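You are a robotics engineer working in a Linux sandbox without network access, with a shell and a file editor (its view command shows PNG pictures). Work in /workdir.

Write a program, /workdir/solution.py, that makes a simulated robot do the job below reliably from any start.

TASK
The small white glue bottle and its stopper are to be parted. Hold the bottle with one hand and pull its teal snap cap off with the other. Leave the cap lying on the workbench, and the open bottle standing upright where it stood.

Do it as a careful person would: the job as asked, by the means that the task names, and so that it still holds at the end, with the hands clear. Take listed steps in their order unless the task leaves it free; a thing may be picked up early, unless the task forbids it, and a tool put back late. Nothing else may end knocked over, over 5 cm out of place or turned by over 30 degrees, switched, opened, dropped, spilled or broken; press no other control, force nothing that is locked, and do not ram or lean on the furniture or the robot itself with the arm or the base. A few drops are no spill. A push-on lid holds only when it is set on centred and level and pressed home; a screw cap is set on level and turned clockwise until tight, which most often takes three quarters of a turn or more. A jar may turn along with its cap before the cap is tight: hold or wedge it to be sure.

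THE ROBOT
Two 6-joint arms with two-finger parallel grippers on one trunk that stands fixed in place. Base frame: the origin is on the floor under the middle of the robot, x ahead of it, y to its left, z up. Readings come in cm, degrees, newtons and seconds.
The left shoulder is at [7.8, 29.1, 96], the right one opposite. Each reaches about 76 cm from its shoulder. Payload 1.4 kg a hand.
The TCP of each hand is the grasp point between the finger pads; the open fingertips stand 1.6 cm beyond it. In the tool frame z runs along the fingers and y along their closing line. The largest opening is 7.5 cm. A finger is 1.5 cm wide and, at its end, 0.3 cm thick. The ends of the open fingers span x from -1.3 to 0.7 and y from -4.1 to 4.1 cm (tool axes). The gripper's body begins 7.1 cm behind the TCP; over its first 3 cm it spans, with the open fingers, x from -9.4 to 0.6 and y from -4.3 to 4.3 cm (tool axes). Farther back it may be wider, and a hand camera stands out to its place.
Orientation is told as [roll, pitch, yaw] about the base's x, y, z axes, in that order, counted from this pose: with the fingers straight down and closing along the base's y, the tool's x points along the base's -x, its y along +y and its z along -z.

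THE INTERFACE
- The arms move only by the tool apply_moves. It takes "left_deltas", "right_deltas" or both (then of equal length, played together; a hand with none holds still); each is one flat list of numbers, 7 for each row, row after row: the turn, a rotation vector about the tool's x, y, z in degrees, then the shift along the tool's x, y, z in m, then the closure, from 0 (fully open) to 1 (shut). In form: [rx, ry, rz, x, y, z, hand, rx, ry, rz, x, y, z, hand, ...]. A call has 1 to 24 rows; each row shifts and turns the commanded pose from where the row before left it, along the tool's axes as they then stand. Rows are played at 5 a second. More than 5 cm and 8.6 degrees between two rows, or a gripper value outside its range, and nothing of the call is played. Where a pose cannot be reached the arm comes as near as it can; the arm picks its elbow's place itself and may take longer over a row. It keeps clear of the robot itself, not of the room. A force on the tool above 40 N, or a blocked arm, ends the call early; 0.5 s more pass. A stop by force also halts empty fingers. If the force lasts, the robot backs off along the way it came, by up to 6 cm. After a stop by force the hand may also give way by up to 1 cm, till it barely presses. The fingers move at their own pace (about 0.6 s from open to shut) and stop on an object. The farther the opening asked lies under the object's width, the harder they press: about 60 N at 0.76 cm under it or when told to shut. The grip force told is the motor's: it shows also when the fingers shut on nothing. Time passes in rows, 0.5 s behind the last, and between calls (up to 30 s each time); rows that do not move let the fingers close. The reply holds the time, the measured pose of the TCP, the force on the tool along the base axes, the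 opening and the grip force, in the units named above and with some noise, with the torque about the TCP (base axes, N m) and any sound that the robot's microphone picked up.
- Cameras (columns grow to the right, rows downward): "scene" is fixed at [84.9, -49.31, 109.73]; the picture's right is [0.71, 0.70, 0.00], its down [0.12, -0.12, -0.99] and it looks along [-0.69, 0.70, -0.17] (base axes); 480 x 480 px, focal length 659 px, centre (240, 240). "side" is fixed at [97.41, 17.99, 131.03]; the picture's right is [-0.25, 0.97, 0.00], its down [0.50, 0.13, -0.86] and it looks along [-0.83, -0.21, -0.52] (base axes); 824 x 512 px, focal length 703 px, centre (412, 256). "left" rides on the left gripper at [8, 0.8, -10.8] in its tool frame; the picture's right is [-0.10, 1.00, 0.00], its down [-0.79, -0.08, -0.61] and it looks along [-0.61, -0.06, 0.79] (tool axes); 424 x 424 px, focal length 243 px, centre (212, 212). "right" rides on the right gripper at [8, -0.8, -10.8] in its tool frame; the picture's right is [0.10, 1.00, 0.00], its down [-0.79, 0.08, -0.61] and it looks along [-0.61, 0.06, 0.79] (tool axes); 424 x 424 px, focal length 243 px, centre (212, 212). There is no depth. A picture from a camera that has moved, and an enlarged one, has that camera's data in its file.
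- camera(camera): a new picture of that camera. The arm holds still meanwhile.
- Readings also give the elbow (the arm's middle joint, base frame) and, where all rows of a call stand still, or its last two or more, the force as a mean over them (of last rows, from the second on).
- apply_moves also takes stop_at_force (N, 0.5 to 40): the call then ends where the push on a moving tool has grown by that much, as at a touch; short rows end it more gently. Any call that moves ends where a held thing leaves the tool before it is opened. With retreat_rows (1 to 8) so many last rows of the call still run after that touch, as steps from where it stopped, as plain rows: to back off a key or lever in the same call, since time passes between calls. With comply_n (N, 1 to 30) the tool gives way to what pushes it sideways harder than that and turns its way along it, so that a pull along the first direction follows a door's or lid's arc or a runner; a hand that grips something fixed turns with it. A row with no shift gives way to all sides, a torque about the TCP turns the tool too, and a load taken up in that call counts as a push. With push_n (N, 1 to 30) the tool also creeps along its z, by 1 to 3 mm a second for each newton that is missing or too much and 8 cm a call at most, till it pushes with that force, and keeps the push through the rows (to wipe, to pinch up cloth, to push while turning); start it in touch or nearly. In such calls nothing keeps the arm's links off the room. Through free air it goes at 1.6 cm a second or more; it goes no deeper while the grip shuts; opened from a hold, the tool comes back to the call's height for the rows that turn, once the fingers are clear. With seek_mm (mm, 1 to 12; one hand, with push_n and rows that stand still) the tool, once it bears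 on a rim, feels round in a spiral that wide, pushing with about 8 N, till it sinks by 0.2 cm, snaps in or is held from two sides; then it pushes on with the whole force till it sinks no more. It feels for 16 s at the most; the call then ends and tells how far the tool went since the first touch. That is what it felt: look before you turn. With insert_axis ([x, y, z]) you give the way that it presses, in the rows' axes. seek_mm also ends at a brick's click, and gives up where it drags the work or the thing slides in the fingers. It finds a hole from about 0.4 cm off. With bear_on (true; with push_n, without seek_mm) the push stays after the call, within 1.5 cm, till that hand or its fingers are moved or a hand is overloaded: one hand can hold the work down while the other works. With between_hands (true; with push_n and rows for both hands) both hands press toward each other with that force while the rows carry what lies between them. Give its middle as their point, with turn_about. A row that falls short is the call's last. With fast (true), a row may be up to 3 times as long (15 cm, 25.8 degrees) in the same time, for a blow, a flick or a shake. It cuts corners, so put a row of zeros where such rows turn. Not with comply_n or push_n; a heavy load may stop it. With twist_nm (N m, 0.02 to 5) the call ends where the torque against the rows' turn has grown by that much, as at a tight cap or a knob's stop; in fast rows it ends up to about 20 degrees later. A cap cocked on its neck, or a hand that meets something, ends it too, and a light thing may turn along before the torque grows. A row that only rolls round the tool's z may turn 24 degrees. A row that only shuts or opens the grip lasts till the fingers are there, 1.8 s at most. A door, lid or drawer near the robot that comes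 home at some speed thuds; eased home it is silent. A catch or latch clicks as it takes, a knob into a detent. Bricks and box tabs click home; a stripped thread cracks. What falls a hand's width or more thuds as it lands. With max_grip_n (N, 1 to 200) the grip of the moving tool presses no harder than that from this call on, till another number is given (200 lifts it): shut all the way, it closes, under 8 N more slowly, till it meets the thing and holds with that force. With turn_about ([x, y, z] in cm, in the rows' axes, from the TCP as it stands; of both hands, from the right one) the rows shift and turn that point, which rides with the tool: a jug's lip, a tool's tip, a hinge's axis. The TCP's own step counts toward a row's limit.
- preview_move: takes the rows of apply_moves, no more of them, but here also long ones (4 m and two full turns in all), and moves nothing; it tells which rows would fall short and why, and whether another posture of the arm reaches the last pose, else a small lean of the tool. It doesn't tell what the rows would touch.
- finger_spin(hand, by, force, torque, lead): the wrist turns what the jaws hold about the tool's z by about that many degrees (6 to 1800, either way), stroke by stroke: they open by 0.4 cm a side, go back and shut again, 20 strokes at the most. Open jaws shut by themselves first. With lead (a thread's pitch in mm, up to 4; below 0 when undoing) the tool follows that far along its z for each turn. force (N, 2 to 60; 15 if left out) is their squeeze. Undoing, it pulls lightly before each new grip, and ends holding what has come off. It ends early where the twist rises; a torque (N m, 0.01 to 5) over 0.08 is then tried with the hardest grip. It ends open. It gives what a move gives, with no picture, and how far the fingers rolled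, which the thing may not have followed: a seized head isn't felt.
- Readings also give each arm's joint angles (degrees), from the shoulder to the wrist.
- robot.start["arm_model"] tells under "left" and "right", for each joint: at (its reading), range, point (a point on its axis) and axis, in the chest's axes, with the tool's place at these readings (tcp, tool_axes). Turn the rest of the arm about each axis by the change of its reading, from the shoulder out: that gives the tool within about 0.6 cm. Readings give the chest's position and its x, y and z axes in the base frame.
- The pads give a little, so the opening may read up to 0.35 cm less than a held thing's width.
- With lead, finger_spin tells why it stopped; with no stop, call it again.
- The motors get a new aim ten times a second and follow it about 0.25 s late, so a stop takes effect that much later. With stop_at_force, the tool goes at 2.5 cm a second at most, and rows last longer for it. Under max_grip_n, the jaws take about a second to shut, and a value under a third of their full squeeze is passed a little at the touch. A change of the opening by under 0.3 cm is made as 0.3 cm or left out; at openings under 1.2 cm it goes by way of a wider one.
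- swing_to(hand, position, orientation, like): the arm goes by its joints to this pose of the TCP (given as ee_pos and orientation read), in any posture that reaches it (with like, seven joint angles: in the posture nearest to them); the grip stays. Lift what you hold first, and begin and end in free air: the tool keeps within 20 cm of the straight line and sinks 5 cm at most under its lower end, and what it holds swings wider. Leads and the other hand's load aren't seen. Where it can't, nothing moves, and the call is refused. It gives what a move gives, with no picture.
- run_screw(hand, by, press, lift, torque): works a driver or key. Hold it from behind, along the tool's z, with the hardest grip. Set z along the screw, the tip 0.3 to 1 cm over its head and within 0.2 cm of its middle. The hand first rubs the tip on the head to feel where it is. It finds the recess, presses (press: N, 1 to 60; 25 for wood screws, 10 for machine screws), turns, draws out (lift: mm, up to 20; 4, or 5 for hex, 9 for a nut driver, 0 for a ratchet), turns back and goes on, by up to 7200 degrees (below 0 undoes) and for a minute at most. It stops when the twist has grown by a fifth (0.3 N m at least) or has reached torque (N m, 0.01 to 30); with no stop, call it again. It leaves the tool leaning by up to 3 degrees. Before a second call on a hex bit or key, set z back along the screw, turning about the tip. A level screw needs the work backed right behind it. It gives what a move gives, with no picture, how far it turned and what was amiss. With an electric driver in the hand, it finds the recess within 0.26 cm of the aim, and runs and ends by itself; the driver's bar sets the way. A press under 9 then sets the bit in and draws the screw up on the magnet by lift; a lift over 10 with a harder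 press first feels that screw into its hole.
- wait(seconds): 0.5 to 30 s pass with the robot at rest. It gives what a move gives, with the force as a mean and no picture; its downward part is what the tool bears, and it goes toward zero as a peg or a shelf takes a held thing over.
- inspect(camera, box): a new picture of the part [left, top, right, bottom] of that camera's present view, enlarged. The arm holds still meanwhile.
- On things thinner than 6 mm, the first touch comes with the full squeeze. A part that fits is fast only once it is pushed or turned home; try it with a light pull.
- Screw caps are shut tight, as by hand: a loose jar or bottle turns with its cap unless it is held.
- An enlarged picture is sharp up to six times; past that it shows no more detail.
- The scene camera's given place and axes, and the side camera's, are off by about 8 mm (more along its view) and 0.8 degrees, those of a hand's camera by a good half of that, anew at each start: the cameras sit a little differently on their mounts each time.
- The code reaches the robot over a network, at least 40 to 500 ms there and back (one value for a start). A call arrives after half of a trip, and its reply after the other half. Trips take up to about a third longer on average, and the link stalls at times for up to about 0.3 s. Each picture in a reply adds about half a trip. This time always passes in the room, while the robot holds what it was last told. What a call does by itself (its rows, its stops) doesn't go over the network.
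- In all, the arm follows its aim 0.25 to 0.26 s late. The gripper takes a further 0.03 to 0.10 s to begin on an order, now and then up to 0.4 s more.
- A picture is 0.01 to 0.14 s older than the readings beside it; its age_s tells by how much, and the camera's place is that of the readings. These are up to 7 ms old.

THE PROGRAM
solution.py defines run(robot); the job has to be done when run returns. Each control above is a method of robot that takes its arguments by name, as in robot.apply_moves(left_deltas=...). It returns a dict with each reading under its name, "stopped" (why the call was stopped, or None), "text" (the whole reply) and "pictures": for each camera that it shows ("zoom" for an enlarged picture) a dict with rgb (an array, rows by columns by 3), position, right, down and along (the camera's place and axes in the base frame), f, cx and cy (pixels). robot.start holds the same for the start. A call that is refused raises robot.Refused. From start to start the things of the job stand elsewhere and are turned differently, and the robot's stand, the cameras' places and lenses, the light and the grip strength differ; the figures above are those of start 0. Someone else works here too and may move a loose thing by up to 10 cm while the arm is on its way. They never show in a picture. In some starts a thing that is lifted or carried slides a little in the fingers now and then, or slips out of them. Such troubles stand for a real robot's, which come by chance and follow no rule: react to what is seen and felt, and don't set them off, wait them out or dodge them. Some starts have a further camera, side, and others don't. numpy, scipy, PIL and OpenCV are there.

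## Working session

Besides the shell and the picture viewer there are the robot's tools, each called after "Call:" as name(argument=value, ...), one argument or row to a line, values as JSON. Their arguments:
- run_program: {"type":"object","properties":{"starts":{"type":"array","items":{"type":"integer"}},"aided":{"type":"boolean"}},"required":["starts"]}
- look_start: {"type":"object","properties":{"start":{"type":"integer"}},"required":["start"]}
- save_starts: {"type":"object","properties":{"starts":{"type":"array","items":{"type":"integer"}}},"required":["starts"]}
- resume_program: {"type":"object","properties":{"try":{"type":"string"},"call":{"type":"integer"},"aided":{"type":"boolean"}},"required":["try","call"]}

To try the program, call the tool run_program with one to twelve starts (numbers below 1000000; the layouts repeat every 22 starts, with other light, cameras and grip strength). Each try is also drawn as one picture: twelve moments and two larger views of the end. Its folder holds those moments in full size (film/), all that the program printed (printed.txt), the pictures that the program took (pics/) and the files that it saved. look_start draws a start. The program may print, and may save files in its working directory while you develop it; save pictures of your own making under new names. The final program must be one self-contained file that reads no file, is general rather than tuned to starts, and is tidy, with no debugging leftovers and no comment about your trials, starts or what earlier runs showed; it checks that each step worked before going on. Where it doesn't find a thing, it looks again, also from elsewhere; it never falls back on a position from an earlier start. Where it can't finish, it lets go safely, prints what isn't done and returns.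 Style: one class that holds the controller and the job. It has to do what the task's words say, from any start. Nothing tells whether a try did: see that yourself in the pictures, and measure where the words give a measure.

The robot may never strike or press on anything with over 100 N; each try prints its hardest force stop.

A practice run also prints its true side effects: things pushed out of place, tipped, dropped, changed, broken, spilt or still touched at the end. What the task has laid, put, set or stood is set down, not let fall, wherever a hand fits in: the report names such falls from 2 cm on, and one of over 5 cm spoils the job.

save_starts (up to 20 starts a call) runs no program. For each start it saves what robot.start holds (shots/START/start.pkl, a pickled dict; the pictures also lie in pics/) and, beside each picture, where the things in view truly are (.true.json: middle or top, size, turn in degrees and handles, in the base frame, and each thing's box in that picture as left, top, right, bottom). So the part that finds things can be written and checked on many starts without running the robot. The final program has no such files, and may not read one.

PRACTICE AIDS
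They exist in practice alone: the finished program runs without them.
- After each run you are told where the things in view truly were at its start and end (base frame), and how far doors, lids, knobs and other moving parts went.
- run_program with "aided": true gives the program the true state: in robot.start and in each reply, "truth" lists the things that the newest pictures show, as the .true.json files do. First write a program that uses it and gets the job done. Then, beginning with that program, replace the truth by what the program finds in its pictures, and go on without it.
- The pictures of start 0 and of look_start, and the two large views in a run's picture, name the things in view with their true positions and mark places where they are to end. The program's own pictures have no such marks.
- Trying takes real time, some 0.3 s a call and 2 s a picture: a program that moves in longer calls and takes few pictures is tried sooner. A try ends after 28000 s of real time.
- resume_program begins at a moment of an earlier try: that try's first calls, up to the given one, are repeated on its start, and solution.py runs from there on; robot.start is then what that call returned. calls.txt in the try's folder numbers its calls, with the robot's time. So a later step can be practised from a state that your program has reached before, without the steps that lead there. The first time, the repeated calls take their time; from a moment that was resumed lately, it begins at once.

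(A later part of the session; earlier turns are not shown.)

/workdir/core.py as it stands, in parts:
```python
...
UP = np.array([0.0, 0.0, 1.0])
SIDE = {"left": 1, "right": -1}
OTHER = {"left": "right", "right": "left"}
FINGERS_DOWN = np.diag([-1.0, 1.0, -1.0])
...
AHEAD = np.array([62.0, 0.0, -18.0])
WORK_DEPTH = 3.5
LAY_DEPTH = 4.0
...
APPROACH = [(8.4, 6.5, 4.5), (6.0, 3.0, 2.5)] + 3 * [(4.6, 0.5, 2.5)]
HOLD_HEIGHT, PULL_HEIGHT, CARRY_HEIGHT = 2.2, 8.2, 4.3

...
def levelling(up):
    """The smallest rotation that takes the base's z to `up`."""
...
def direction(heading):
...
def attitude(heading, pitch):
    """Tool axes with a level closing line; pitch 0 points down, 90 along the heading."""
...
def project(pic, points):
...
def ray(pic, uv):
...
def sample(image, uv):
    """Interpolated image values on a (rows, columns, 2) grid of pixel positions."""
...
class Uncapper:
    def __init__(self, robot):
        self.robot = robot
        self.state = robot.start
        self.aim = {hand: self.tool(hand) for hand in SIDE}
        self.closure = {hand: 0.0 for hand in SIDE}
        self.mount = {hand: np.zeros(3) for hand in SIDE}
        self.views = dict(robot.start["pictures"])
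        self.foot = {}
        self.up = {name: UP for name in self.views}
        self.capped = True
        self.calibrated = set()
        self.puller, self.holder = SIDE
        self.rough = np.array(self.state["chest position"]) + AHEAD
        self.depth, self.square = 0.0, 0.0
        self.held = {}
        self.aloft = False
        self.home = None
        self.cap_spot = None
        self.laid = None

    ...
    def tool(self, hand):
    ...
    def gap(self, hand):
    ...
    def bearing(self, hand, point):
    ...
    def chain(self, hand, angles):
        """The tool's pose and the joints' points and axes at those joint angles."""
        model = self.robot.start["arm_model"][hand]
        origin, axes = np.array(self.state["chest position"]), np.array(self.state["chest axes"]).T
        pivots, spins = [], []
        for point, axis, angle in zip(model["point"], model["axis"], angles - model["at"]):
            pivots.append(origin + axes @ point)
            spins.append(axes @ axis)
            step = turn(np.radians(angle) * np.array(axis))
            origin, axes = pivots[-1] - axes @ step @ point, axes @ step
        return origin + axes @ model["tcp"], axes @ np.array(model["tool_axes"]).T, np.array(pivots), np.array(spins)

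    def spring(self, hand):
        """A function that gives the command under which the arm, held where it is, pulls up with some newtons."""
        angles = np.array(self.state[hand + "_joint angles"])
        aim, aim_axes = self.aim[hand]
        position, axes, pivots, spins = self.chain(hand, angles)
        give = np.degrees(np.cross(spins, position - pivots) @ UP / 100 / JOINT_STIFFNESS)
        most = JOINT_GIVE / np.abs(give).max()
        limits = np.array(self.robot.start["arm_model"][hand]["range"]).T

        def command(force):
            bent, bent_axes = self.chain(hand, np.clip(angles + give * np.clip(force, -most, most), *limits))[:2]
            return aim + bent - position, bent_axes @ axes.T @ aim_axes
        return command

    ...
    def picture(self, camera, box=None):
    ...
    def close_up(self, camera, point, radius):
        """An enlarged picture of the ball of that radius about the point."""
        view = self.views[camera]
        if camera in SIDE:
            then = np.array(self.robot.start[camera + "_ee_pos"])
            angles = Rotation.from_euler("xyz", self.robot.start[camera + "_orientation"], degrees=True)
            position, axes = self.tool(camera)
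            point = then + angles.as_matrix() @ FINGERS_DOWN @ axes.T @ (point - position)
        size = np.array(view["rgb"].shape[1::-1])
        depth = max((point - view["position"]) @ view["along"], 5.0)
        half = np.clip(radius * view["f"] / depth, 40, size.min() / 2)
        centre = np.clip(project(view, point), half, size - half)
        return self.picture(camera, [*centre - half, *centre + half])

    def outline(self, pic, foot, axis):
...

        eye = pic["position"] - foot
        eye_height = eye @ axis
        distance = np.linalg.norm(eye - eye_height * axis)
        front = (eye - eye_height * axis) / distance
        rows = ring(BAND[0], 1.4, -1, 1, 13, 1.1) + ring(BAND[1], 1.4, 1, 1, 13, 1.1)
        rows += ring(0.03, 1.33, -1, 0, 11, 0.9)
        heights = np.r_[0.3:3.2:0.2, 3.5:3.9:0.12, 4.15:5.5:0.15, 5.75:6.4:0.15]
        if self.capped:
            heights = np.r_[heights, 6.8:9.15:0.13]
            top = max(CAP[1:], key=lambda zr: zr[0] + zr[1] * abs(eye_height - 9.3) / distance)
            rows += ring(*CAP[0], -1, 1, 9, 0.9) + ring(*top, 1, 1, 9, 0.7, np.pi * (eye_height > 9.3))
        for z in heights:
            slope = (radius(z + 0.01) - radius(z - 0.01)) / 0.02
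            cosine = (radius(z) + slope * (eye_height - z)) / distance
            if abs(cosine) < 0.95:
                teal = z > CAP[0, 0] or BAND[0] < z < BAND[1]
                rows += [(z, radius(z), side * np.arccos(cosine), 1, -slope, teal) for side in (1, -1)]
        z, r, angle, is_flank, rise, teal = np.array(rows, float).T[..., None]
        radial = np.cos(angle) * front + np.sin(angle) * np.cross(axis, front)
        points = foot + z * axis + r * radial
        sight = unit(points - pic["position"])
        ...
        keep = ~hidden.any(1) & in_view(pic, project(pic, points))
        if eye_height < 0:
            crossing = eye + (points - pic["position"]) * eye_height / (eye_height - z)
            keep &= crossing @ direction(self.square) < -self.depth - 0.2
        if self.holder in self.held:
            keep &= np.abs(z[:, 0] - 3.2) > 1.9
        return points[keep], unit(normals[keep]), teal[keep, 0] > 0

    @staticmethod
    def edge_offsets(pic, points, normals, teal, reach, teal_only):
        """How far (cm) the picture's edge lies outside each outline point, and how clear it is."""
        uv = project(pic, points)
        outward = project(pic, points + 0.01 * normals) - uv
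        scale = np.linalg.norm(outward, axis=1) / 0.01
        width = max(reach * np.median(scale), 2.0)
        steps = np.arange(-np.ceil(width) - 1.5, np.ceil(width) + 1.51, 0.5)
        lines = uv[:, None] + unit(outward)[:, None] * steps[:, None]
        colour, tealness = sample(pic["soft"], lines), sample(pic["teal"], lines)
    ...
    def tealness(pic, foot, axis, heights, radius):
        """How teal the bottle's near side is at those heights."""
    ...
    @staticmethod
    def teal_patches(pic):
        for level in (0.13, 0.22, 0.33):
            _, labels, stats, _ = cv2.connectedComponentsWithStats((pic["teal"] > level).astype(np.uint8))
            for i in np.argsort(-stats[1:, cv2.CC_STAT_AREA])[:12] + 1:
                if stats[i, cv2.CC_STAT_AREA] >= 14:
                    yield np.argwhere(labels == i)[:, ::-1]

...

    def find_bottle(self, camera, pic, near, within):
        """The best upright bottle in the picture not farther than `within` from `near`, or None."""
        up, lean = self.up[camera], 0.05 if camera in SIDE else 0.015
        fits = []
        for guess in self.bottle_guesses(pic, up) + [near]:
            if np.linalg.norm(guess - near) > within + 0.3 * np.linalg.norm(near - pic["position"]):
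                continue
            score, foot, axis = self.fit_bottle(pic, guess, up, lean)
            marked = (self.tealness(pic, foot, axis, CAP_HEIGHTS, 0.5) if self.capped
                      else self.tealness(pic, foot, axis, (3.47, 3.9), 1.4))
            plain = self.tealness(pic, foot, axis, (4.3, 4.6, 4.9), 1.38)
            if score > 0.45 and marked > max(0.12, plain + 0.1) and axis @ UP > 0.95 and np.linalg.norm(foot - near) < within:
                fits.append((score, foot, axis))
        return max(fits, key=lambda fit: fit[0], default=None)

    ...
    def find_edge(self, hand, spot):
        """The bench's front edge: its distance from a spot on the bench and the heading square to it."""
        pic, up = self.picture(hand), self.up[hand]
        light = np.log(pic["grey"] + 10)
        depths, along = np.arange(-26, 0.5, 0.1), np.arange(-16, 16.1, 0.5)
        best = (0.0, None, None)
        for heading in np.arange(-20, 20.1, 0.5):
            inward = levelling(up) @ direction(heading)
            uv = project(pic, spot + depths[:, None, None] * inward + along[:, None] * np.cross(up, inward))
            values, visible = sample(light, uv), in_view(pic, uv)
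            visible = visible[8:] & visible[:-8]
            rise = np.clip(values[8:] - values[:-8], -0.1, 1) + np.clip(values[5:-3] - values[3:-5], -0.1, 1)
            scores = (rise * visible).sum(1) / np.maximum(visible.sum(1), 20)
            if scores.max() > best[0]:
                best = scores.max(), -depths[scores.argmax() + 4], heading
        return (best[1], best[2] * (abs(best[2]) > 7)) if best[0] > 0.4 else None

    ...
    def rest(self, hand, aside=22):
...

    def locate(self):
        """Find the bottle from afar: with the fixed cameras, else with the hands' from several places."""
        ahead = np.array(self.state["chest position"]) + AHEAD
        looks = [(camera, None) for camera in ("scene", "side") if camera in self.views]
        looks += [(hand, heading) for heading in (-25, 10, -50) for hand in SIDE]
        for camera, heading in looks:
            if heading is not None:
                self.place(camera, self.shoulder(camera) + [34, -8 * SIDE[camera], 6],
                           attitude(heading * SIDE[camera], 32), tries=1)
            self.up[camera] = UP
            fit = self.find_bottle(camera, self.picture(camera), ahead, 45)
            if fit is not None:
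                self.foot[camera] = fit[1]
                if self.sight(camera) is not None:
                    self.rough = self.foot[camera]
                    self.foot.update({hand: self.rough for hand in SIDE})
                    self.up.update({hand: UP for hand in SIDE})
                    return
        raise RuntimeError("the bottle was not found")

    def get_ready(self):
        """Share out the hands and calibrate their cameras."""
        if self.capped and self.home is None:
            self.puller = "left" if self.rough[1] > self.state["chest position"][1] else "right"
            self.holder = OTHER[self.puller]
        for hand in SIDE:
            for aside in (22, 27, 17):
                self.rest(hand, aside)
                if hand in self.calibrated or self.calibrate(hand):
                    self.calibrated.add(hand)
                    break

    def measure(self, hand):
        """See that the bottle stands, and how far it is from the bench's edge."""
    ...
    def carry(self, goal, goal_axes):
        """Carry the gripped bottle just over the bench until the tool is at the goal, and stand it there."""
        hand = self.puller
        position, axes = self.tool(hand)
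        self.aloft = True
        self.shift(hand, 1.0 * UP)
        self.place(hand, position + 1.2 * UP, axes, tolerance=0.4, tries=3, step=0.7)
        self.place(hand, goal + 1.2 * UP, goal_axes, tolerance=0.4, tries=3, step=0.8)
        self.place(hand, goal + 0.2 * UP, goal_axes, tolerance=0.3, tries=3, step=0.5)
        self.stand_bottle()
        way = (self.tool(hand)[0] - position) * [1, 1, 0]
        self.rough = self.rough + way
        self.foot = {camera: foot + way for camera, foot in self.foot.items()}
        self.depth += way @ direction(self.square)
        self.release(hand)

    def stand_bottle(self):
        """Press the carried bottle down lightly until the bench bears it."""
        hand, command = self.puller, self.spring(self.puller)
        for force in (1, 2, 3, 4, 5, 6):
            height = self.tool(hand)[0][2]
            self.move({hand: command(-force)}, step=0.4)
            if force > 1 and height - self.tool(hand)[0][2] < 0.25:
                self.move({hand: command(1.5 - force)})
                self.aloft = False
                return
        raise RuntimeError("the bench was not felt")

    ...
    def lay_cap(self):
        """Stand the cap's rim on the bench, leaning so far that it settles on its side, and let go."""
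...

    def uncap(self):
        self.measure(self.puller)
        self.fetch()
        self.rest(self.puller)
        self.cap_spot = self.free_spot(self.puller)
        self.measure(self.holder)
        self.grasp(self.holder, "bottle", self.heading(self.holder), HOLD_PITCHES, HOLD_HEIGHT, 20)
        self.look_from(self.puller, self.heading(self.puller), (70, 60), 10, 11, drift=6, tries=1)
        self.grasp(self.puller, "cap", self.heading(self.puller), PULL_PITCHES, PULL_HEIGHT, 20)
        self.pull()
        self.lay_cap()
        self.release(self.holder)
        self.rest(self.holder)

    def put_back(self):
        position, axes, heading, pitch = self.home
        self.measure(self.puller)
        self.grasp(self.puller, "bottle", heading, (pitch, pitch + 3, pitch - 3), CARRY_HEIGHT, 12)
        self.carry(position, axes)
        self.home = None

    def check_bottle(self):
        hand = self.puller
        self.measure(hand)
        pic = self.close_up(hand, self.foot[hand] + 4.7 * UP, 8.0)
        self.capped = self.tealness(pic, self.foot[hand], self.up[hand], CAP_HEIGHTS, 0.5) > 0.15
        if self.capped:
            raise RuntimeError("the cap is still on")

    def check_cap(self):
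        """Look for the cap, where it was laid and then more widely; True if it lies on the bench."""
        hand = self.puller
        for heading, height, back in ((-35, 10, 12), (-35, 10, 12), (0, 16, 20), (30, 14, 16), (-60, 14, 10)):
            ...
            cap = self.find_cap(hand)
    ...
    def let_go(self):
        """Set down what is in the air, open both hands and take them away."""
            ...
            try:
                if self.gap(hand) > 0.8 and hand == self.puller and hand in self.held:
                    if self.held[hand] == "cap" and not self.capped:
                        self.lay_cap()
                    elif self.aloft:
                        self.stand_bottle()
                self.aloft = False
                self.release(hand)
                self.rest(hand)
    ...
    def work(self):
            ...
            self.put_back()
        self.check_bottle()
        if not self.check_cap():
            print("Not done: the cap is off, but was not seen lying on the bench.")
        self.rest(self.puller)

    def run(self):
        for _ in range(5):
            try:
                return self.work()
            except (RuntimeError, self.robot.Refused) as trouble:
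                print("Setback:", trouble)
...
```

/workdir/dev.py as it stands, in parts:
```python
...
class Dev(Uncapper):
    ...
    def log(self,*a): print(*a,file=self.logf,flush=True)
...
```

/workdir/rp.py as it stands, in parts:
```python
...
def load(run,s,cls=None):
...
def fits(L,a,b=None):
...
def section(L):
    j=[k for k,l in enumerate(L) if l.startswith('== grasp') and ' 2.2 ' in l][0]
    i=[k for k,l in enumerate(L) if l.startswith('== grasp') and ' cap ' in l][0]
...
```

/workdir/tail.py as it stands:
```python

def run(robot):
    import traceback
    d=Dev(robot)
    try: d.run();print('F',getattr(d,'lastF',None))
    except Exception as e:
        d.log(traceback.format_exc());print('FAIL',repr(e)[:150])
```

View /workdir/pics/a.png

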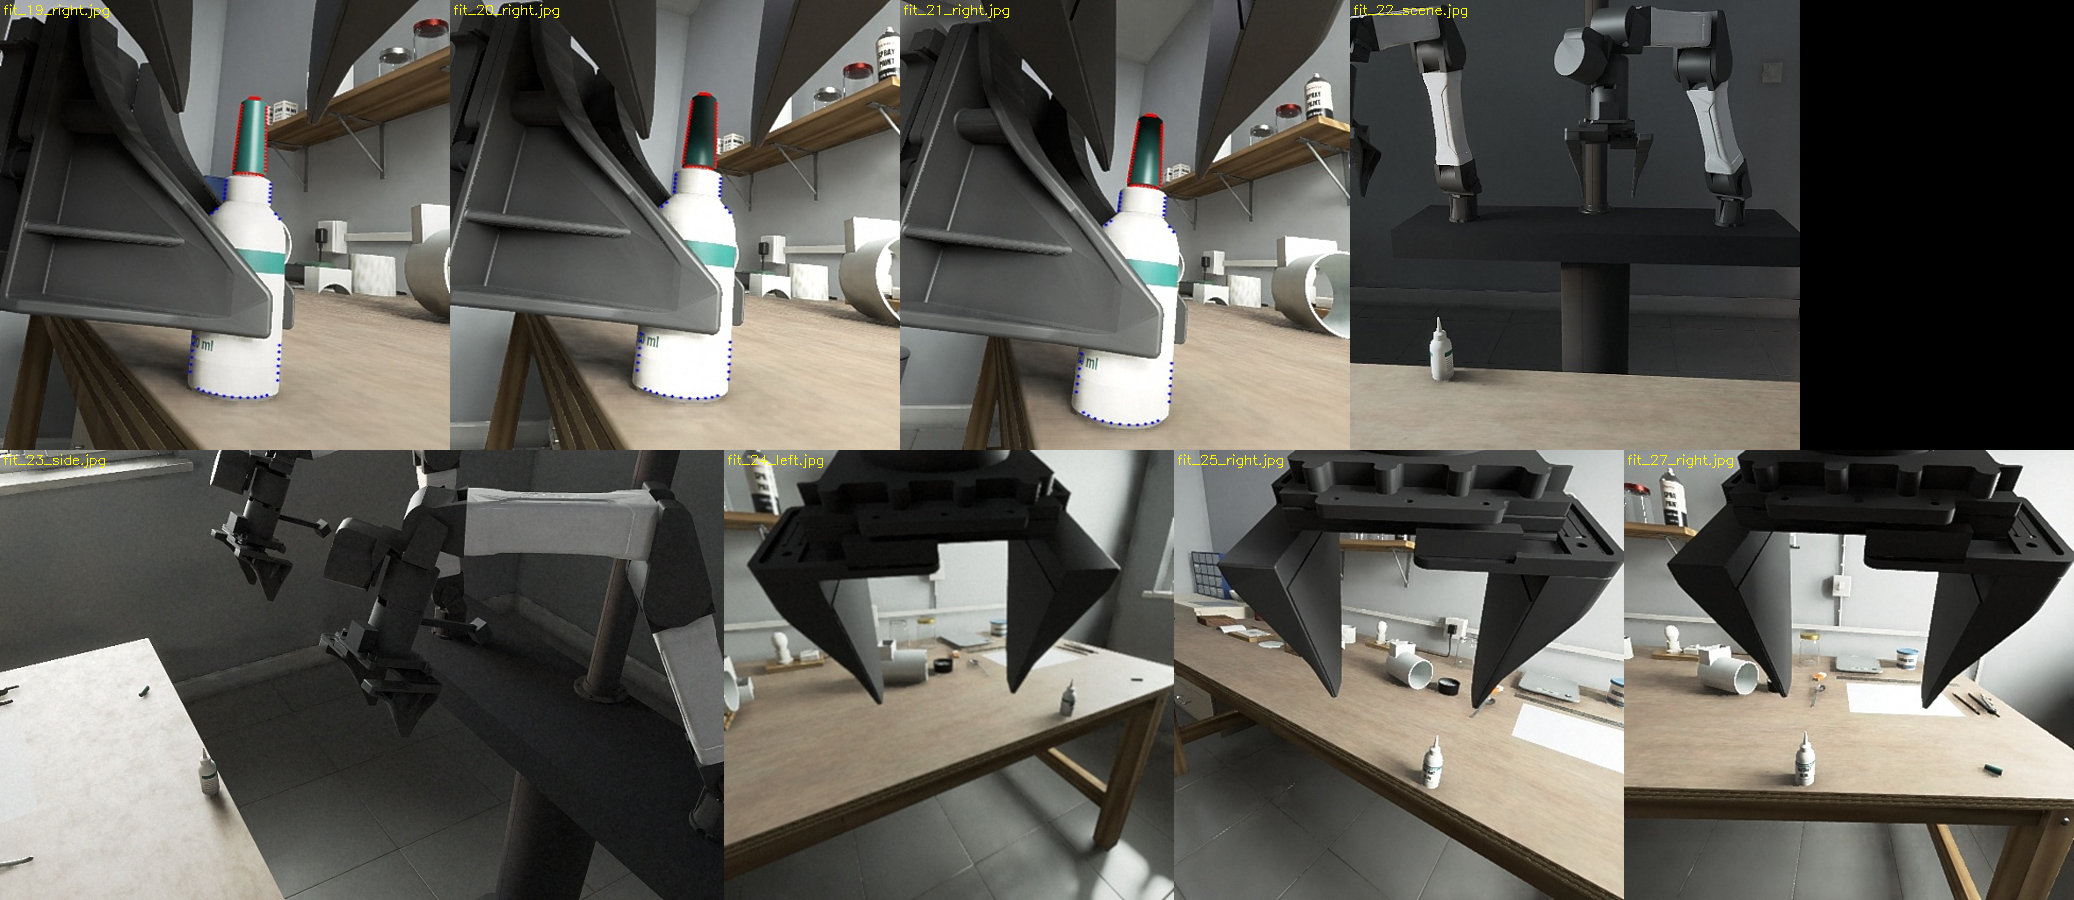

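```bash
cd /workdir && grep -l "state.pkl" *.py runs/*/solution.py | head; tail -25 runs/011_start0/solution.py; sed -n 74,88p runs/015_start14/calls.txt
```

```text
dev.py
exp5.py
exp6.py
solution.py
runs/007_start0/solution.py
runs/008_start0/solution.py
runs/009_start0/solution.py
runs/010_start0/solution.py
runs/011_start0/solution.py
runs/012_start0/solution.py
        return origin+axes@model['tcp'],axes@np.array(model['tool_axes']).T,np.array(pivots),np.array(spins)
    def loaded(self,hand,angles,rest,force):
        K=np.array([80,80,1e9,80,10,10,10])
        p,R,P,A=self.chain(hand,angles)
        tau=np.cross(A,p-P)@force/100
        p2,R2=self.chain(hand,angles+np.degrees(tau/K))[:2]
        return rest[0]+p2-p,R2@R.T@rest[1]
    def go(self):
        A,B='left','right'
        q={h:np.array(self.state[h+'_joint angles']) for h in SIDE};rest=dict(self.aim)
        for h in SIDE:self.log(h,q[h],self.chain(h,q[h])[0],self.tool(h)[0])
        self.fingers(A,0,35);self.fingers(B,0,35)
        def popped(): return self.tool(B)[0][2]-self.tool(A)[0][2]>9
        for F in (4,8):
            self.move({A:self.loaded(A,q[A],rest[A],-UP*(F+4)),B:self.loaded(B,q[B],rest[B],UP*F)},step=1,degrees=2)
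        p,R=self.aim[B]
        for name,ax,ang in(('twist',UP,10),('rock y',R[:,1],8),('rock z',np.cross(UP,R[:,1]),10)):
            for sg in(1,-1,0):
                if popped():break
                self.log(name,sg)
                self.move({A:self.aim[A],B:(p,turn(ax*np.radians(ang*sg))@R)},step=1,degrees=2)
        for F in (16,19,22):
            if not self.move({A:self.loaded(A,q[A],rest[A],-UP*F),B:self.aim[B]},step=1,degrees=2):break
        self.state=self.robot.wait(seconds=1);self.rep(A,'wait');self.rep(B,'wait')
def run(robot): X(robot).go()
74 89.2 s apply_moves
75 91.6 s apply_moves
76 93.0 s apply_moves
77 94.5 s apply_moves
78 95.9 s apply_moves
79 97.3 s apply_moves
80 98.8 s apply_moves
81 100.5 s apply_moves
82 101.8 s apply_moves
83 105.8 s apply_moves
84 108.1 s apply_moves
85 109.5 s apply_moves
86 111.3 s apply_moves
87 114.4 s apply_moves
88 114.6 s camera
```

```bash
cd /workdir && grep -n -B3 -A10 "state.pkl" exp6.py | head -60
```

```text
3-    def __init__(self,robot):
4-        self.robot=robot;self.logf=open('log.txt','w');self.data=[]
5-        s0=pickle.load(open('/workdir/shots/0/start.pkl','rb'))
6:        self.__dict__.update(pickle.load(open('/workdir/runs/007_start0/state.pkl','rb')))
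7-        self.state=robot.start;self.views=s0['pictures'];self.model=s0['arm_model']
8-        self.chest=np.array(s0['chest position']),np.array(s0['chest axes']).T
9-        self.rec=[]
10-    def chain(self,hand,angles):
11-        model=self.model[hand];origin,axes=self.chest
12-        pivots,spins=[],[]
13-        for at,point,axis,angle in zip(model['at'],np.array(model['point']),np.array(model['axis']),angles):
14-            pivots.append(origin+axes@point);spins.append(axes@axis)
15-            step=turn(np.radians(angle-at)*axis/max(np.linalg.norm(axis),1e-9))
16-            origin,axes=origin+axes@(point-step@point),axes@step
```

```bash
cd /workdir && python - <<'E'
s=open('core.py').read()
def rep(a,b,n=1):
    global s
    assert s.count(a)==n,(a,s.count(a))
    s=s.replace(a,b)
rep('''        self.aim = {hand: self.tool(hand) for hand in SIDE}
        self.closure''','''        self.arms = robot.start["arm_model"]
        self.first_pose = {hand: self.tool(hand) for hand in SIDE}
        self.aim = dict(self.first_pose)
        self.closure''')
rep('model = self.robot.start["arm_model"][hand]','model = self.arms[hand]')
rep('self.robot.start["arm_model"][hand]["range"]','self.arms[hand]["range"]')
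rep('''            then = np.array(self.robot.start[camera + "_ee_pos"])
            angles = Rotation.from_euler("xyz", self.robot.start[camera + "_orientation"], degrees=True)
            position, axes = self.tool(camera)
            point = then + angles.as_matrix() @ FINGERS_DOWN @ axes.T @ (point - position)
''','''            (first, first_axes), (position, axes) = self.first_pose[camera], self.tool(camera)
            point = first + first_axes @ axes.T @ (point - position)
''')
rep('''    def teal_patches(pic):''','''    def teal_patches(pic, least=14):''')
rep("stats[i, cv2.CC_STAT_AREA] >= 14","stats[i, cv2.CC_STAT_AREA] >= least")
rep('''    def find_bottle(self, camera''','''    def teal_places(self, pic):
        """Where on the bench the bottle would stand if a teal speck were part of it, likeliest first."""
        mark, places = 7.95 if self.capped else 3.68, []
        for pixels in self.teal_patches(pic, least=4):
            sight = ray(pic, pixels.mean(0))
            distance = (self.rough[2] + mark - pic["position"][2]) / min(sight[2], -0.05)
            place = pic["position"] + distance * sight - mark * UP
            if np.linalg.norm(place - self.rough) < 45 and all(np.linalg.norm(place - other) > 5 for other in places):
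                places.append(place)
        return sorted(places, key=lambda place: np.linalg.norm(place - self.rough))

    def find_bottle(self, camera''')
rep('''    @staticmethod
    def find_fingertip''','''    def scan(self, camera):
        """Search one camera's whole view for the bottle, enlarging the likely places."""
        self.up[camera] = UP
        pic = self.picture(camera)
        fit = self.find_bottle(camera, pic, self.rough, 45)
        for place in ([fit[1]] if fit else []) + self.teal_places(pic)[:2]:
            self.foot[camera] = place
            if self.sight(camera) is not None:
                return True
        return False

    @staticmethod
    def find_fingertip''')
a=s.index("    def locate(self):");b=s.index("    def get_ready")
s=s[:a]+'''    def locate(self):
        """Find the bottle from afar: with the fixed cameras, else with the hands' from several places."""
        looks = [(camera, None) for camera in ("scene", "side") if camera in self.views]
        looks += [(hand, swing) for swing in (0, -25, 25) for hand in (self.puller, self.holder)]
        for camera, swing in looks:
            if swing is not None:
                heading = self.bearing(camera, self.rough) + swing
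                self.place(camera, self.rough - 20 * direction(heading - swing) + 19 * UP, attitude(heading, 38), tries=1)
            found = self.scan(camera)
            if found:
                self.rough = self.foot[camera]
                self.foot.update({hand: self.rough for hand in SIDE})
                self.up.update({hand: UP for hand in SIDE})
            if swing is not None:
                self.rest(camera)
            if found:
                return
        raise RuntimeError("the bottle was not found")

'''+s[b:]
rep('''        self.aloft = False
        self.home = None''','''        self.home = None''')
rep("        self.aloft = True\n","")
rep("        self.stand_bottle()\n        way","        self.stand_bottle(hand)\n        way")
rep('''    def stand_bottle(self):
        """Press the carried bottle down lightly until the bench bears it."""
        hand, command = self.puller, self.spring(self.puller)
''','''    def stand_bottle(self, hand):
        """Press the held bottle down lightly until the bench bears it."""
        command = self.spring(hand)
''')
rep("                self.aloft = False\n                return","                return")
rep('''                if self.gap(hand) > 0.8 and hand == self.puller and hand in self.held:
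                    if self.held[hand] == "cap" and not self.capped:
                        self.lay_cap()
                    elif self.aloft:
                        self.stand_bottle()
                self.aloft = False
''','''                thing = self.held.get(hand) if self.gap(hand) > 0.8 else None
                if thing == "cap" and not self.capped:
                    self.lay_cap()
                elif thing == "bottle":
                    self.stand_bottle(hand)
''')
rep('''    def uncap(self):
        self.measure(self.puller)
''','''    def uncap(self):
''')
rep('''        position, axes, heading, pitch = self.home
        self.measure(self.puller)
''','''        position, axes, heading, pitch = self.home
''')
a=s.index("    def check_bottle(self):");b=s.index("    def check_cap")
s=s[:a]+'''    def check_bottle(self):
        """See that the bottle stands, and whether a cap that seemed to come off is still on."""
        hand = self.puller
        self.measure(hand)
        if not self.capped:
            pic = self.close_up(hand, self.foot[hand] + 4.7 * UP, 8.0)
            self.capped = self.tealness(pic, self.foot[hand], self.up[hand], (6.9, 7.2, 7.5), 0.25) > 0.15

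'''+s[b:]
rep('''        if self.capped:
            self.uncap()
        if self.home is not None:
            self.put_back()
        self.check_bottle()
''','''        self.check_bottle()
        if self.capped:
            self.uncap()
            self.check_bottle()
            if self.capped:
                raise RuntimeError("the cap is still on")
        if self.home is not None:
            self.put_back()
            self.measure(self.puller)
''')
open('core.py','w').write(s)
E
cat > res.py <<'E'
def run(robot):
    import traceback,json
    cfg=json.load(open('/workdir/res.json'))
    now=robot.start
    class R:
        start=pickle.load(open('/workdir/shots/%d/start.pkl'%cfg['start'],'rb'))
        def __getattr__(s,k):return getattr(robot,k)
    d=Dev(R())
    st=pickle.load(open(cfg['state'],'rb'));st.pop('n',0)
    d.__dict__.update(st);d.state=now;d.robot=robot
    try: exec(cfg['code'],globals(),dict(d=d,robot=robot))
    except Exception as e:
        d.log(traceback.format_exc());print('FAIL',repr(e)[:150])
E
cat > res.json <<'E'
{"start":14,"state":"/workdir/runs/015_start14/state.pkl","code":"d.capped=False;d.aim={h:d.tool(h) for h in SIDE};d.let_go();d.run()"}
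E
cat core.py dev.py res.py > solution.py
```

```text
(no output)
```

Call:
resume_program(
  try="015_start14",
  call=81,
)

```text
start 14: the program ran to its end; ended at 172 s after 63 calls; force stops 0; side effects: none; picture: runs/016_start14/film.png
truly, at the start (base frame, cm): instant glue bottle middle [67.0, -17.9, 82.3], turned -90.0 degrees; glue cap middle [67.0, -17.9, 86.0], turned -90.0 degrees
truly, at the end (base frame, cm): instant glue bottle middle [67.7, -17.3, 82.3], turned -87.0 degrees; glue cap middle [63.7, -49.5, 78.6], turned -41.0 degrees
```

```bash
cd /workdir && cut -c1-170 runs/016_start14/log.txt | head -40;  grep -v "^mv\|placed" runs/016_start14/log.txt | cut -c1-170 | tail -32
```

```text
== let_go
== release right
mv r t102 [ 62.81 -16.65  95.61] lag [ 0.01 -0.04  0.  ] [0. 0. 0.] F [-1.1, 0.5, 0.2] gap 3.41 0.1 q5 -15.6 
mv r t106 [ 40.82 -39.53  99.71] lag [-0.    0.08 -0.19] [ 0.5 -0.2  0.6] F [-2.5, 1.1, -1.1] gap 7.46 0.1 q5 58.7 
  placed [-0.01  0.12 -0.19]
== stand_bottle left
mv l t107 [ 59.91 -17.44  81.24] lag [ 0.19 -0.2   0.04] [ 0.7  1.  -0. ] F [-4.8, 4.0, 3.2] gap 2.7 32.6 q5 -53.6 
mv l t109 [ 59.89 -17.52  81.2 ] lag [ 0.45 -0.54  1.41] [-0.7 -0.4 -0. ] F [0.9, -1.9, 2.7] gap 2.7 32.4 q5 -53.3 
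mv l t110 [ 59.96 -17.52  81.26] lag [ 0.1  -0.16 -0.66] [ 1.4  1.9 -0. ] F [-3.5, 2.1, 3.0] gap 2.7 32.3 q5 -53.4 
== release left
mv l t112 [ 60.   -17.46  81.44] lag [ 0.14 -0.1  -0.48] [1.2 1.8 0.1] F [-1.0, 1.6, 1.2] gap 7.46 0.1 q5 -53.6 
mv l t113 [ 57.38 -15.38  81.4 ] lag [-0.12  0.13 -3.34] [ 3.7  4.6 -0.1] F [5.2, -4.7, -2.7] gap 7.46 0.1 q5 -56.2 
  placed [-0.26  0.23 -2.86]
mv l t115 [ 55.23 -13.66  93.2 ] lag [-0.1   0.05 -0.06] [ 0.  -0.3 -0.2] F [-0.1, 1.0, -2.5] gap 7.46 0.0 q5 -14.4 
  placed [-0.1   0.05 -0.06]
mv l t118 [ 40.65   4.33 100.28] lag [-0.28  0.03  0.32] [-0.2 -0.4 -0.5] F [-1.6, 0.7, -3.2] gap 7.46 0.1 q5 69.8 
  placed [-0.18 -0.02  0.38]
== locate
FIT 1 scene None
FIT 2 scene None
FIT 3 scene None
FIT 4 side ('0.72', array([ 55.24, -49.64,  47.99]), 'd', array([ -5.59, -31.98, -29.91]), array([ 0.1, -0. ]), 'teal -0.04 0.19 -0.09')
FIT 5 side None
FIT 6 side ('0.75', array([ 54.2 , -55.13,  43.06]), 'd', array([-1.03, -5.5 , -4.92]), array([ 0.1, -0. ]), 'teal -0.05 0.20 -0.07')
FIT 7 side None
FIT 8 side None
FIT 9 side None
FIT 10 side None
FIT 11 side None
mv r t123 [ 41.09 -22.07  97.04] lag [-0.21  0.02 -0.01] [0.4 0.6 0.4] F [2.9, 0.2, 1.1] gap 7.46 0.0 q5 31.1 
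  placed [-0.23 -0.02  0.14]
FIT 12 right None
FIT 13 right ('0.95', array([ 59.58, -17.84,  77.48]), 'd', array([ 1.38,  1.25, -0.42]), array([ 0.8, -1.9]), 'teal -0.13 0.36 -0.00')
mv r t126 [ 39.63 -39.43  99.45] lag [-0.16  0.43 -0.04] [-0.1 -0.1  0. ] F [0.7, 0.1, 0.3] gap 7.46 0.1 q5 56.8 
  placed [ 0.05  0.41 -0.03]
== get_ready
mv l t127 [39.82  4.27 99.51] lag [-0.01  0.14  0.4 ] [-0.4 -0.1 -0.2] F [5.7, -3.6, 1.7] gap 7.46 0.1 q5 68.3 
  placed [0.24 0.11 0.03]
mv r t128 [ 39.59 -39.88  99.47] lag [-0.15  0.35 -0.05] [-0.4 -0.4 -0. ] F [-3.7, 2.3, -2.7] gap 7.46 0.0 q5 57.5 
  placed [ 0.01 -0.04 -0.01]
FIT 5 side None
FIT 6 side ('0.75', array([ 54.2 , -55.13,  43.06]), 'd', array([-1.03, -5.5 , -4.92]), array([ 0.1, -0. ]), 'teal -0.05 0.20 -0.07')
FIT 7 side None
FIT 8 side None
FIT 9 side None
FIT 10 side None
FIT 11 side None
FIT 12 right None
FIT 13 right ('0.95', array([ 59.58, -17.84,  77.48]), 'd', array([ 1.38,  1.25, -0.42]), array([ 0.8, -1.9]), 'teal -0.13 0.36 -0.00')
== get_ready
== check_bottle
== measure right
FIT 14 right ('0.94', array([ 60.3 , -17.22,  77.32]), 'd', array([ 0.76,  0.38, -0.17]), array([ 0.4, -2.7]), 'teal 0.00 0.38 -0.01')
EDGE (np.float64(2.5999999999996675), np.float64(-0.0))
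== put_back
== grasp right bottle 11.363612840701709 4.3 12
FIT 17 right ('0.94', array([ 60.29, -17.12,  77.55]), 'd', array([-0.  ,  0.12,  0.24]), array([ 0.5, -2.5]), 'teal 0.01 0.39 -0.01')
FIT 18 right ('0.96', array([ 60.44, -17.  ,  77.58]), 'd', array([0.2 , 0.13, 0.02]), array([ 1.2, -2.4]), 'teal 0.01 0.37 -0.02')
FIT 19 right ('0.95', array([ 60.53, -17.  ,  77.65]), 'd', array([0.18, 0.02, 0.08]), array([ 2.1, -2.2]), 'teal 0.02 0.32 -0.05')
== carry
== stand_bottle right
== release right
== measure right
FIT 20 right ('0.97', array([ 67.78, -17.41,  77.37]), 'd', array([-0.18, -0.18, -0.29]), array([ 1.9, -2.7]), 'teal -0.00 0.39 -0.00')
EDGE (np.float64(9.79999999999977), np.float64(-0.0))
== check_cap
== find_cap right
  -> None
== find_cap right
  -> None
== find_cap right
  -> lying
```

```bash
cd /workdir && python - <<'E'
s=open('core.py').read()
a='''            if score > 0.45 and marked > max(0.12, plain + 0.1) and axis @ UP > 0.95 and np.linalg.norm(foot - near) < within:
'''
b='''            standing = axis @ UP > 0.95 and abs(foot[2] - self.rough[2]) < 12
            if score > 0.45 and marked > max(0.12, plain + 0.1) and standing and np.linalg.norm(foot - near) < within:
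'''
assert a in s
open('core.py','w').write(s.replace(a,b))
E
cat core.py dev.py tail.py > solution.py; python - <<'E'
import pickle
print({tuple(pickle.load(open(f'/workdir/shots/{s}/start.pkl','rb'))['chest position']) for s in range(40)})
E
```

```text
{(-0.0, -0.0, 96.0), (0.0, 0.01, 96.02), (-0.01, -0.01, 96.01), (0.01, -0.0, 95.99), (-0.01, -0.01, 96.0), (0.01, -0.01, 96.01), (0.01, -0.01, 96.0), (0.01, -0.0, 96.02), (0.01, 0.01, 95.99), (0.01, -0.02, 96.02), (-0.02, 0.01, 96.01), (-0.0, -0.0, 95.99), (-0.01, -0.01, 95.99), (0.02, -0.01, 96.01), (-0.0, 0.01, 96.0), (-0.01, 0.0, 96.0), (0.01, -0.01, 95.99), (0.01, 0.0, 96.01), (0.01, -0.0, 96.0), (0.0, -0.01, 96.0), (-0.0, -0.0, 96.02), (-0.01, -0.02, 96.01), (-0.01, -0.02, 96.0), (-0.01, -0.01, 96.02), (-0.0, 0.02, 96.0), (-0.01, 0.02, 96.02), (-0.0, -0.0, 95.98), (0.0, 0.01, 95.99), (-0.01, 0.0, 95.99), (0.01, 0.01, 96.0), (-0.01, 0.01, 96.0), (0.0, -0.01, 95.99), (0.03, 0.02, 95.99), (0.01, -0.01, 95.98)}
```

Call:
run_program(
  starts=[14,26,27,28,29,30,31,32,33,34,35,36],
)

```text
start 14: the program ran to its end; ended at 203 s after 164 calls; force stops 0; side effects: none; picture: runs/017_start14/film.png
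truly, at the start (base frame, cm): instant glue bottle middle [67.0, -17.9, 82.3], turned -90.0 degrees; glue cap middle [67.0, -17.9, 86.0], turned -90.0 degrees
truly, at the end (base frame, cm): instant glue bottle middle [67.1, -17.7, 82.3], turned -89.0 degrees; glue cap middle [63.3, -32.0, 78.6], turned -84.0 degrees
F 15

start 26: the program ran to its end; ended at 206 s after 133 calls; force stops 0; side effects: none; picture: runs/017_start26/film.png
truly, at the start (base frame, cm): instant glue bottle middle [62.0, -8.6, 82.3], turned -90.0 degrees; glue cap middle [62.0, -8.6, 86.0], turned -90.0 degrees
truly, at the end (base frame, cm): instant glue bottle middle [62.1, -8.7, 82.3], turned -89.0 degrees; glue cap middle [59.1, -31.6, 78.6], turned -87.0 degrees
F 15

start 27: the program ran to its end; ended at 192 s after 146 calls; force stops 0; side effects: none; picture: runs/017_start27/film.png
truly, at the start (base frame, cm): instant glue bottle middle [67.0, -11.3, 82.3], turned -90.0 degrees; glue cap middle [67.0, -11.3, 86.0], turned -90.0 degrees
truly, at the end (base frame, cm): instant glue bottle middle [67.8, -11.2, 82.3], turned -88.0 degrees; glue cap middle [62.9, -30.3, 78.6], turned -85.0 degrees
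F 13

start 28: the program ran to its end; ended at 121 s after 86 calls; force stops 0; side effects: none; picture: runs/017_start28/film.png
truly, at the start (base frame, cm): instant glue bottle middle [60.3, 0.0, 82.3], turned -90.0 degrees; glue cap middle [60.3, 0.0, 86.0], turned -90.0 degrees
truly, at the end (base frame, cm): instant glue bottle middle [60.5, 0.0, 82.3], turned -89.0 degrees; glue cap middle [62.7, -22.7, 78.6], turned -84.0 degrees
F 15

start 29: the program ran to its end; ended at 216 s after 148 calls; force stops 0; side effects: none; picture: runs/017_start29/film.png
truly, at the start (base frame, cm): instant glue bottle middle [72.0, -9.6, 82.3], turned -90.0 degrees
truly, at the end (base frame, cm): instant glue bottle middle [72.0, -9.2, 82.3], turned -90.0 degrees; glue cap middle [69.1, -28.9, 78.6], turned -84.0 degrees
truly, parts that move: compass leg turns from 0 (shut) to 75 (open) degrees: 12 at the start, 12 to 12 on the way, 12 at the end
F 15

start 30: the program ran to its end; ended at 119 s after 84 calls; force stops 0; side effects: none; picture: runs/017_start30/film.png
truly, at the start (base frame, cm): instant glue bottle middle [55.8, 5.0, 82.3], turned -90.0 degrees; glue cap middle [55.8, 5.0, 86.0], turned -90.0 degrees
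truly, at the end (base frame, cm): instant glue bottle middle [55.7, 4.9, 82.3], turned -91.0 degrees; glue cap middle [58.0, 27.1, 78.6], turned -96.0 degrees
F 13

start 31: the program ran to its end; ended at 187 s after 146 calls; force stops 0; side effects: none; picture: runs/017_start31/film.png
truly, at the start (base frame, cm): instant glue bottle middle [67.0, 0.2, 82.3], turned -90.0 degrees; glue cap middle [67.0, 0.2, 86.0], turned -90.0 degrees
truly, at the end (base frame, cm): instant glue bottle middle [67.0, 0.3, 82.3], turned -90.0 degrees; glue cap middle [62.8, 22.5, 78.6], turned -100.0 degrees
F 13

start 32: the program ran to its end; ended at 197 s after 142 calls; force stops 0; side effects: none; picture: runs/017_start32/film.png
truly, at the start (base frame, cm): instant glue bottle middle [67.0, -5.3, 82.3], turned -90.0 degrees; glue cap middle [67.0, -5.3, 86.0], turned -90.0 degrees
truly, at the end (base frame, cm): instant glue bottle middle [67.3, -4.8, 82.3], turned -90.0 degrees; glue cap middle [62.4, -27.3, 78.6], turned -81.0 degrees
F 13

start 33: the program ran to its end; ended at 166 s after 139 calls; force stops 0; side effects: none; picture: runs/017_start33/film.png
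truly, at the start (base frame, cm): instant glue bottle middle [62.0, -12.5, 82.3], turned -90.0 degrees; glue cap middle [62.0, -12.5, 86.0], turned -90.0 degrees
truly, at the end (base frame, cm): instant glue bottle middle [62.3, -12.6, 82.3], turned -89.0 degrees; glue cap middle [57.4, -29.5, 78.6], turned -87.0 degrees
F 15

start 34: the program ran to its end; ended at 208 s after 147 calls; force stops 0; side effects: none; picture: runs/017_start34/film.png
truly, at the start (base frame, cm): instant glue bottle middle [62.0, -9.4, 82.3], turned -90.0 degrees; glue cap middle [62.0, -9.4, 86.0], turned -90.0 degrees
truly, at the end (base frame, cm): instant glue bottle middle [62.2, -9.6, 82.3], turned -90.0 degrees; glue cap middle [56.4, -28.3, 78.6], turned 80.0 degrees
F 15

start 35: the program ran to its end; ended at 137 s after 95 calls; force stops 0; side effects: none; picture: runs/017_start35/film.png
truly, at the start (base frame, cm): instant glue bottle middle [67.3, -5.0, 82.3], turned -90.0 degrees
truly, at the end (base frame, cm): instant glue bottle middle [67.2, -4.6, 82.3], turned -89.0 degrees; glue cap middle [67.9, -27.0, 78.6], turned -85.0 degrees
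F 15

start 36: the program ran to its end; ended at 173 s after 145 calls; force stops 0; side effects: none; picture: runs/017_start36/film.png
truly, at the start (base frame, cm): instant glue bottle middle [67.0, -17.9, 82.3], turned -90.0 degrees; glue cap middle [67.0, -17.9, 86.0], turned -90.0 degrees
truly, at the end (base frame, cm): instant glue bottle middle [67.3, -17.4, 82.3], turned -87.0 degrees; glue cap middle [63.8, -31.7, 78.6], turned -82.0 degrees
F 11
```

```bash
cd /workdir && cat > grip.py <<'E'
from rp import *
import os,shutil
run=sys.argv[1];ss=[int(a) for a in sys.argv[2:]]
ims=[]
for s in ss:
    u,L,pic=load(run,s);j,i,dep=section(L)
    f=fits(L,i)[1];p=pic(f['n'],f['cam'])
    hh=-40*SIDE[OTHER[f['cam']]]
    lv=levelling(f['up']);fw=lv@direction(hh);sd=lv@direction(hh+90*SIDE[f['cam']])
    a,z=np.meshgrid(np.arange(-4,4,1/35),np.arange(8,-1,-1/35))
    P=f['foot']+a[...,None]*fw+z[...,None]*f['up']+1.65*sd
    im=sample(p['rgb'],project(p,P)).astype(float);im=(255*(im/255)**.6).astype(np.uint8)[...,::-1].copy()
    for k in range(-4,5):cv2.line(im,(140+35*k,0),(140+35*k,450),(0,0,255) if k==0 else (0,200,255),1)
    for k in range(0,8):cv2.line(im,(0,280-35*k),(400,280-35*k),(0,0,255) if k==0 else (0,200,255),1)
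    cv2.putText(im,str(s),(5,25),0,.9,(0,255,0),2);ims.append(im)
while len(ims)%6:ims.append(ims[0]*0)
cv2.imwrite('pics/a.png',np.vstack([np.hstack(ims[k:k+6]) for k in range(0,len(ims),6)]))
E
python grip.py 017 14 26 27 28 29 30 31 32 33 34 35 36
for d in runs/017_start*; do echo $d $(grep "^EDGE" $d/log.txt | sed 's/EDGE (np.float64(\([-0-9]*\.[0-9]\).*np.float64(\(.*\)))/\1\/\2/' | tr '\n' ' ') minscore $(grep "^FIT" $d/log.txt | grep -o "('0\.[0-9]*" | sort | head -1) none $(grep -c "^FIT.*None" $d/log.txt) $(grep -A1 find_cap $d/log.txt | grep -- "->" | tr -d '\n'); done
```

```text
runs/017_start14 9.5/-0.0 3.2/-0.0 3.3/0.0 3.0/-0.0 3.0/-0.0 9.1/-0.0 minscore ('0.71 none 0 -> lying
runs/017_start26 9.8/-0.0 2.9/-0.0 2.9/-0.0 4.9/0.0 3.1/0.0 9.5/0.0 minscore ('0.67 none 0 -> lying
runs/017_start27 9.4/0.0 3.4/0.0 3.5/-0.0 4.1/0.0 3.1/0.0 9.9/0.0 minscore ('0.75 none 1 -> lying
runs/017_start28 2.8/-0.0 2.9/0.0 4.2/0.0 2.7/0.0 minscore ('0.74 none 0 -> lying
runs/017_start29 9.4/-0.0 3.2/-0.0 3.4/-0.0 4.0/-0.0 3.2/-0.0 9.5/-0.0 minscore ('0.74 none 0 -> lying
runs/017_start30 3.3/0.0 3.1/-0.0 3.6/0.0 3.0/0.0 minscore ('0.77 none 0 -> lying
runs/017_start31 9.6/0.0 3.0/0.0 2.9/0.0 3.6/0.0 3.0/-0.0 9.3/-0.0 minscore ('0.80 none 1 -> lying
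runs/017_start32 9.6/0.0 3.1/-0.0 3.0/0.0 4.3/0.0 3.2/0.0 9.7/-0.0 minscore ('0.74 none 0 -> lying
runs/017_start33 9.7/0.0 2.9/0.0 2.9/9.0 4.4/0.0 2.9/0.0 9.1/0.0 minscore ('0.77 none 0 -> lying
runs/017_start34 9.8/-0.0 3.0/0.0 3.2/-0.0 4.0/0.0 2.9/0.0 9.7/-0.0 minscore ('0.60 none 0 -> lying
runs/017_start35 4.7/-0.0 4.8/0.0 3.5/0.0 4.2/0.0 minscore ('0.67 none 0 -> lying
runs/017_start36 9.5/-0.0 3.0/-0.0 3.0/0.0 2.9/-0.0 3.0/-0.0 9.4/-0.0 minscore ('0.66 none 0 -> lying
```

View /workdir/pics/a.png

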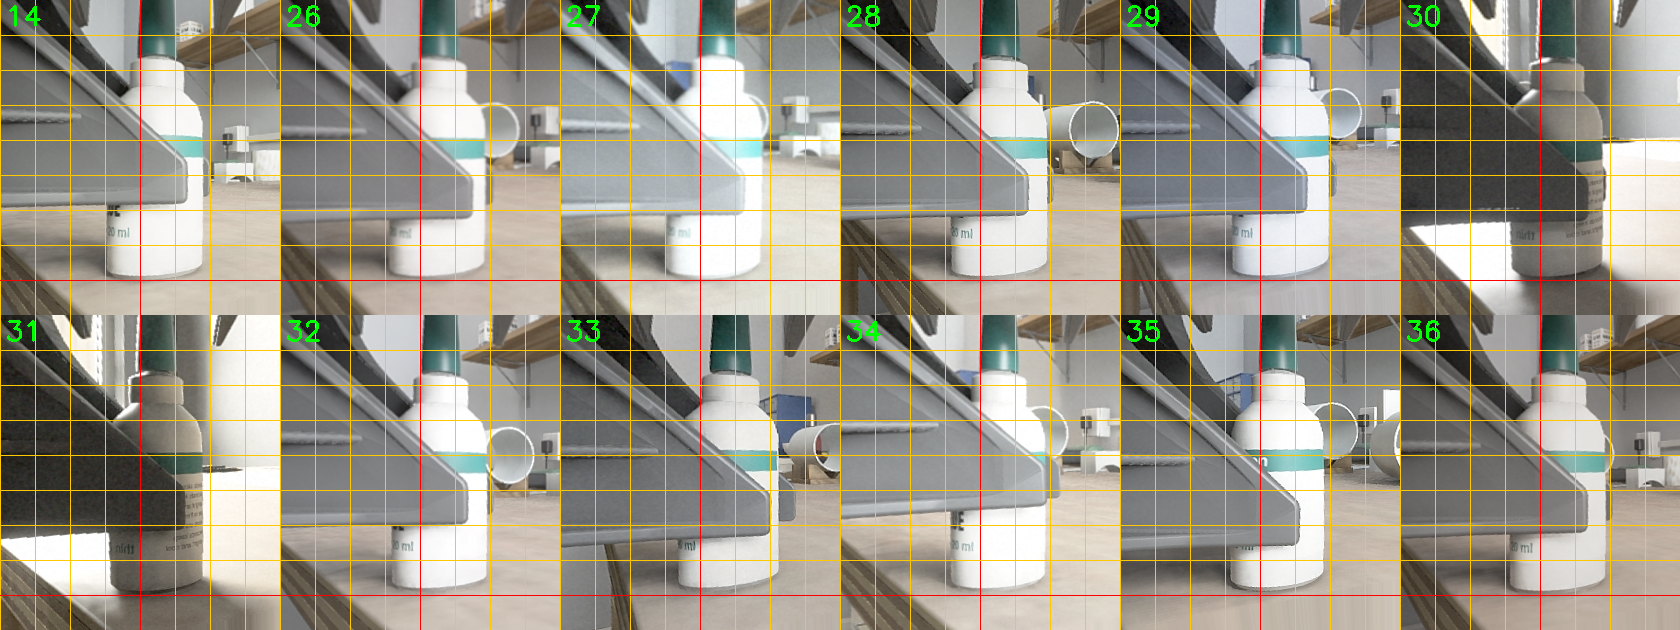

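```bash
cd /workdir && sed -i 's/HOLD_HEIGHT, PULL_HEIGHT, CARRY_HEIGHT = 2.2, 8.2, 4.3/HOLD_HEIGHT, PULL_HEIGHT, CARRY_HEIGHT = 2.0, 8.2, 4.3/; s/abs(best\[2\]) > 7/abs(best[2]) > 12/; s/^WORK_DEPTH = 3.5/WORK_DEPTH = 3.8/' core.py && sed -i "s/' 2.2 ' in l/(' 2.2 ' in l or ' 2.0 ' in l)/" rp.py && cat core.py dev.py tail.py > solution.py
```

```text
(no output)
```

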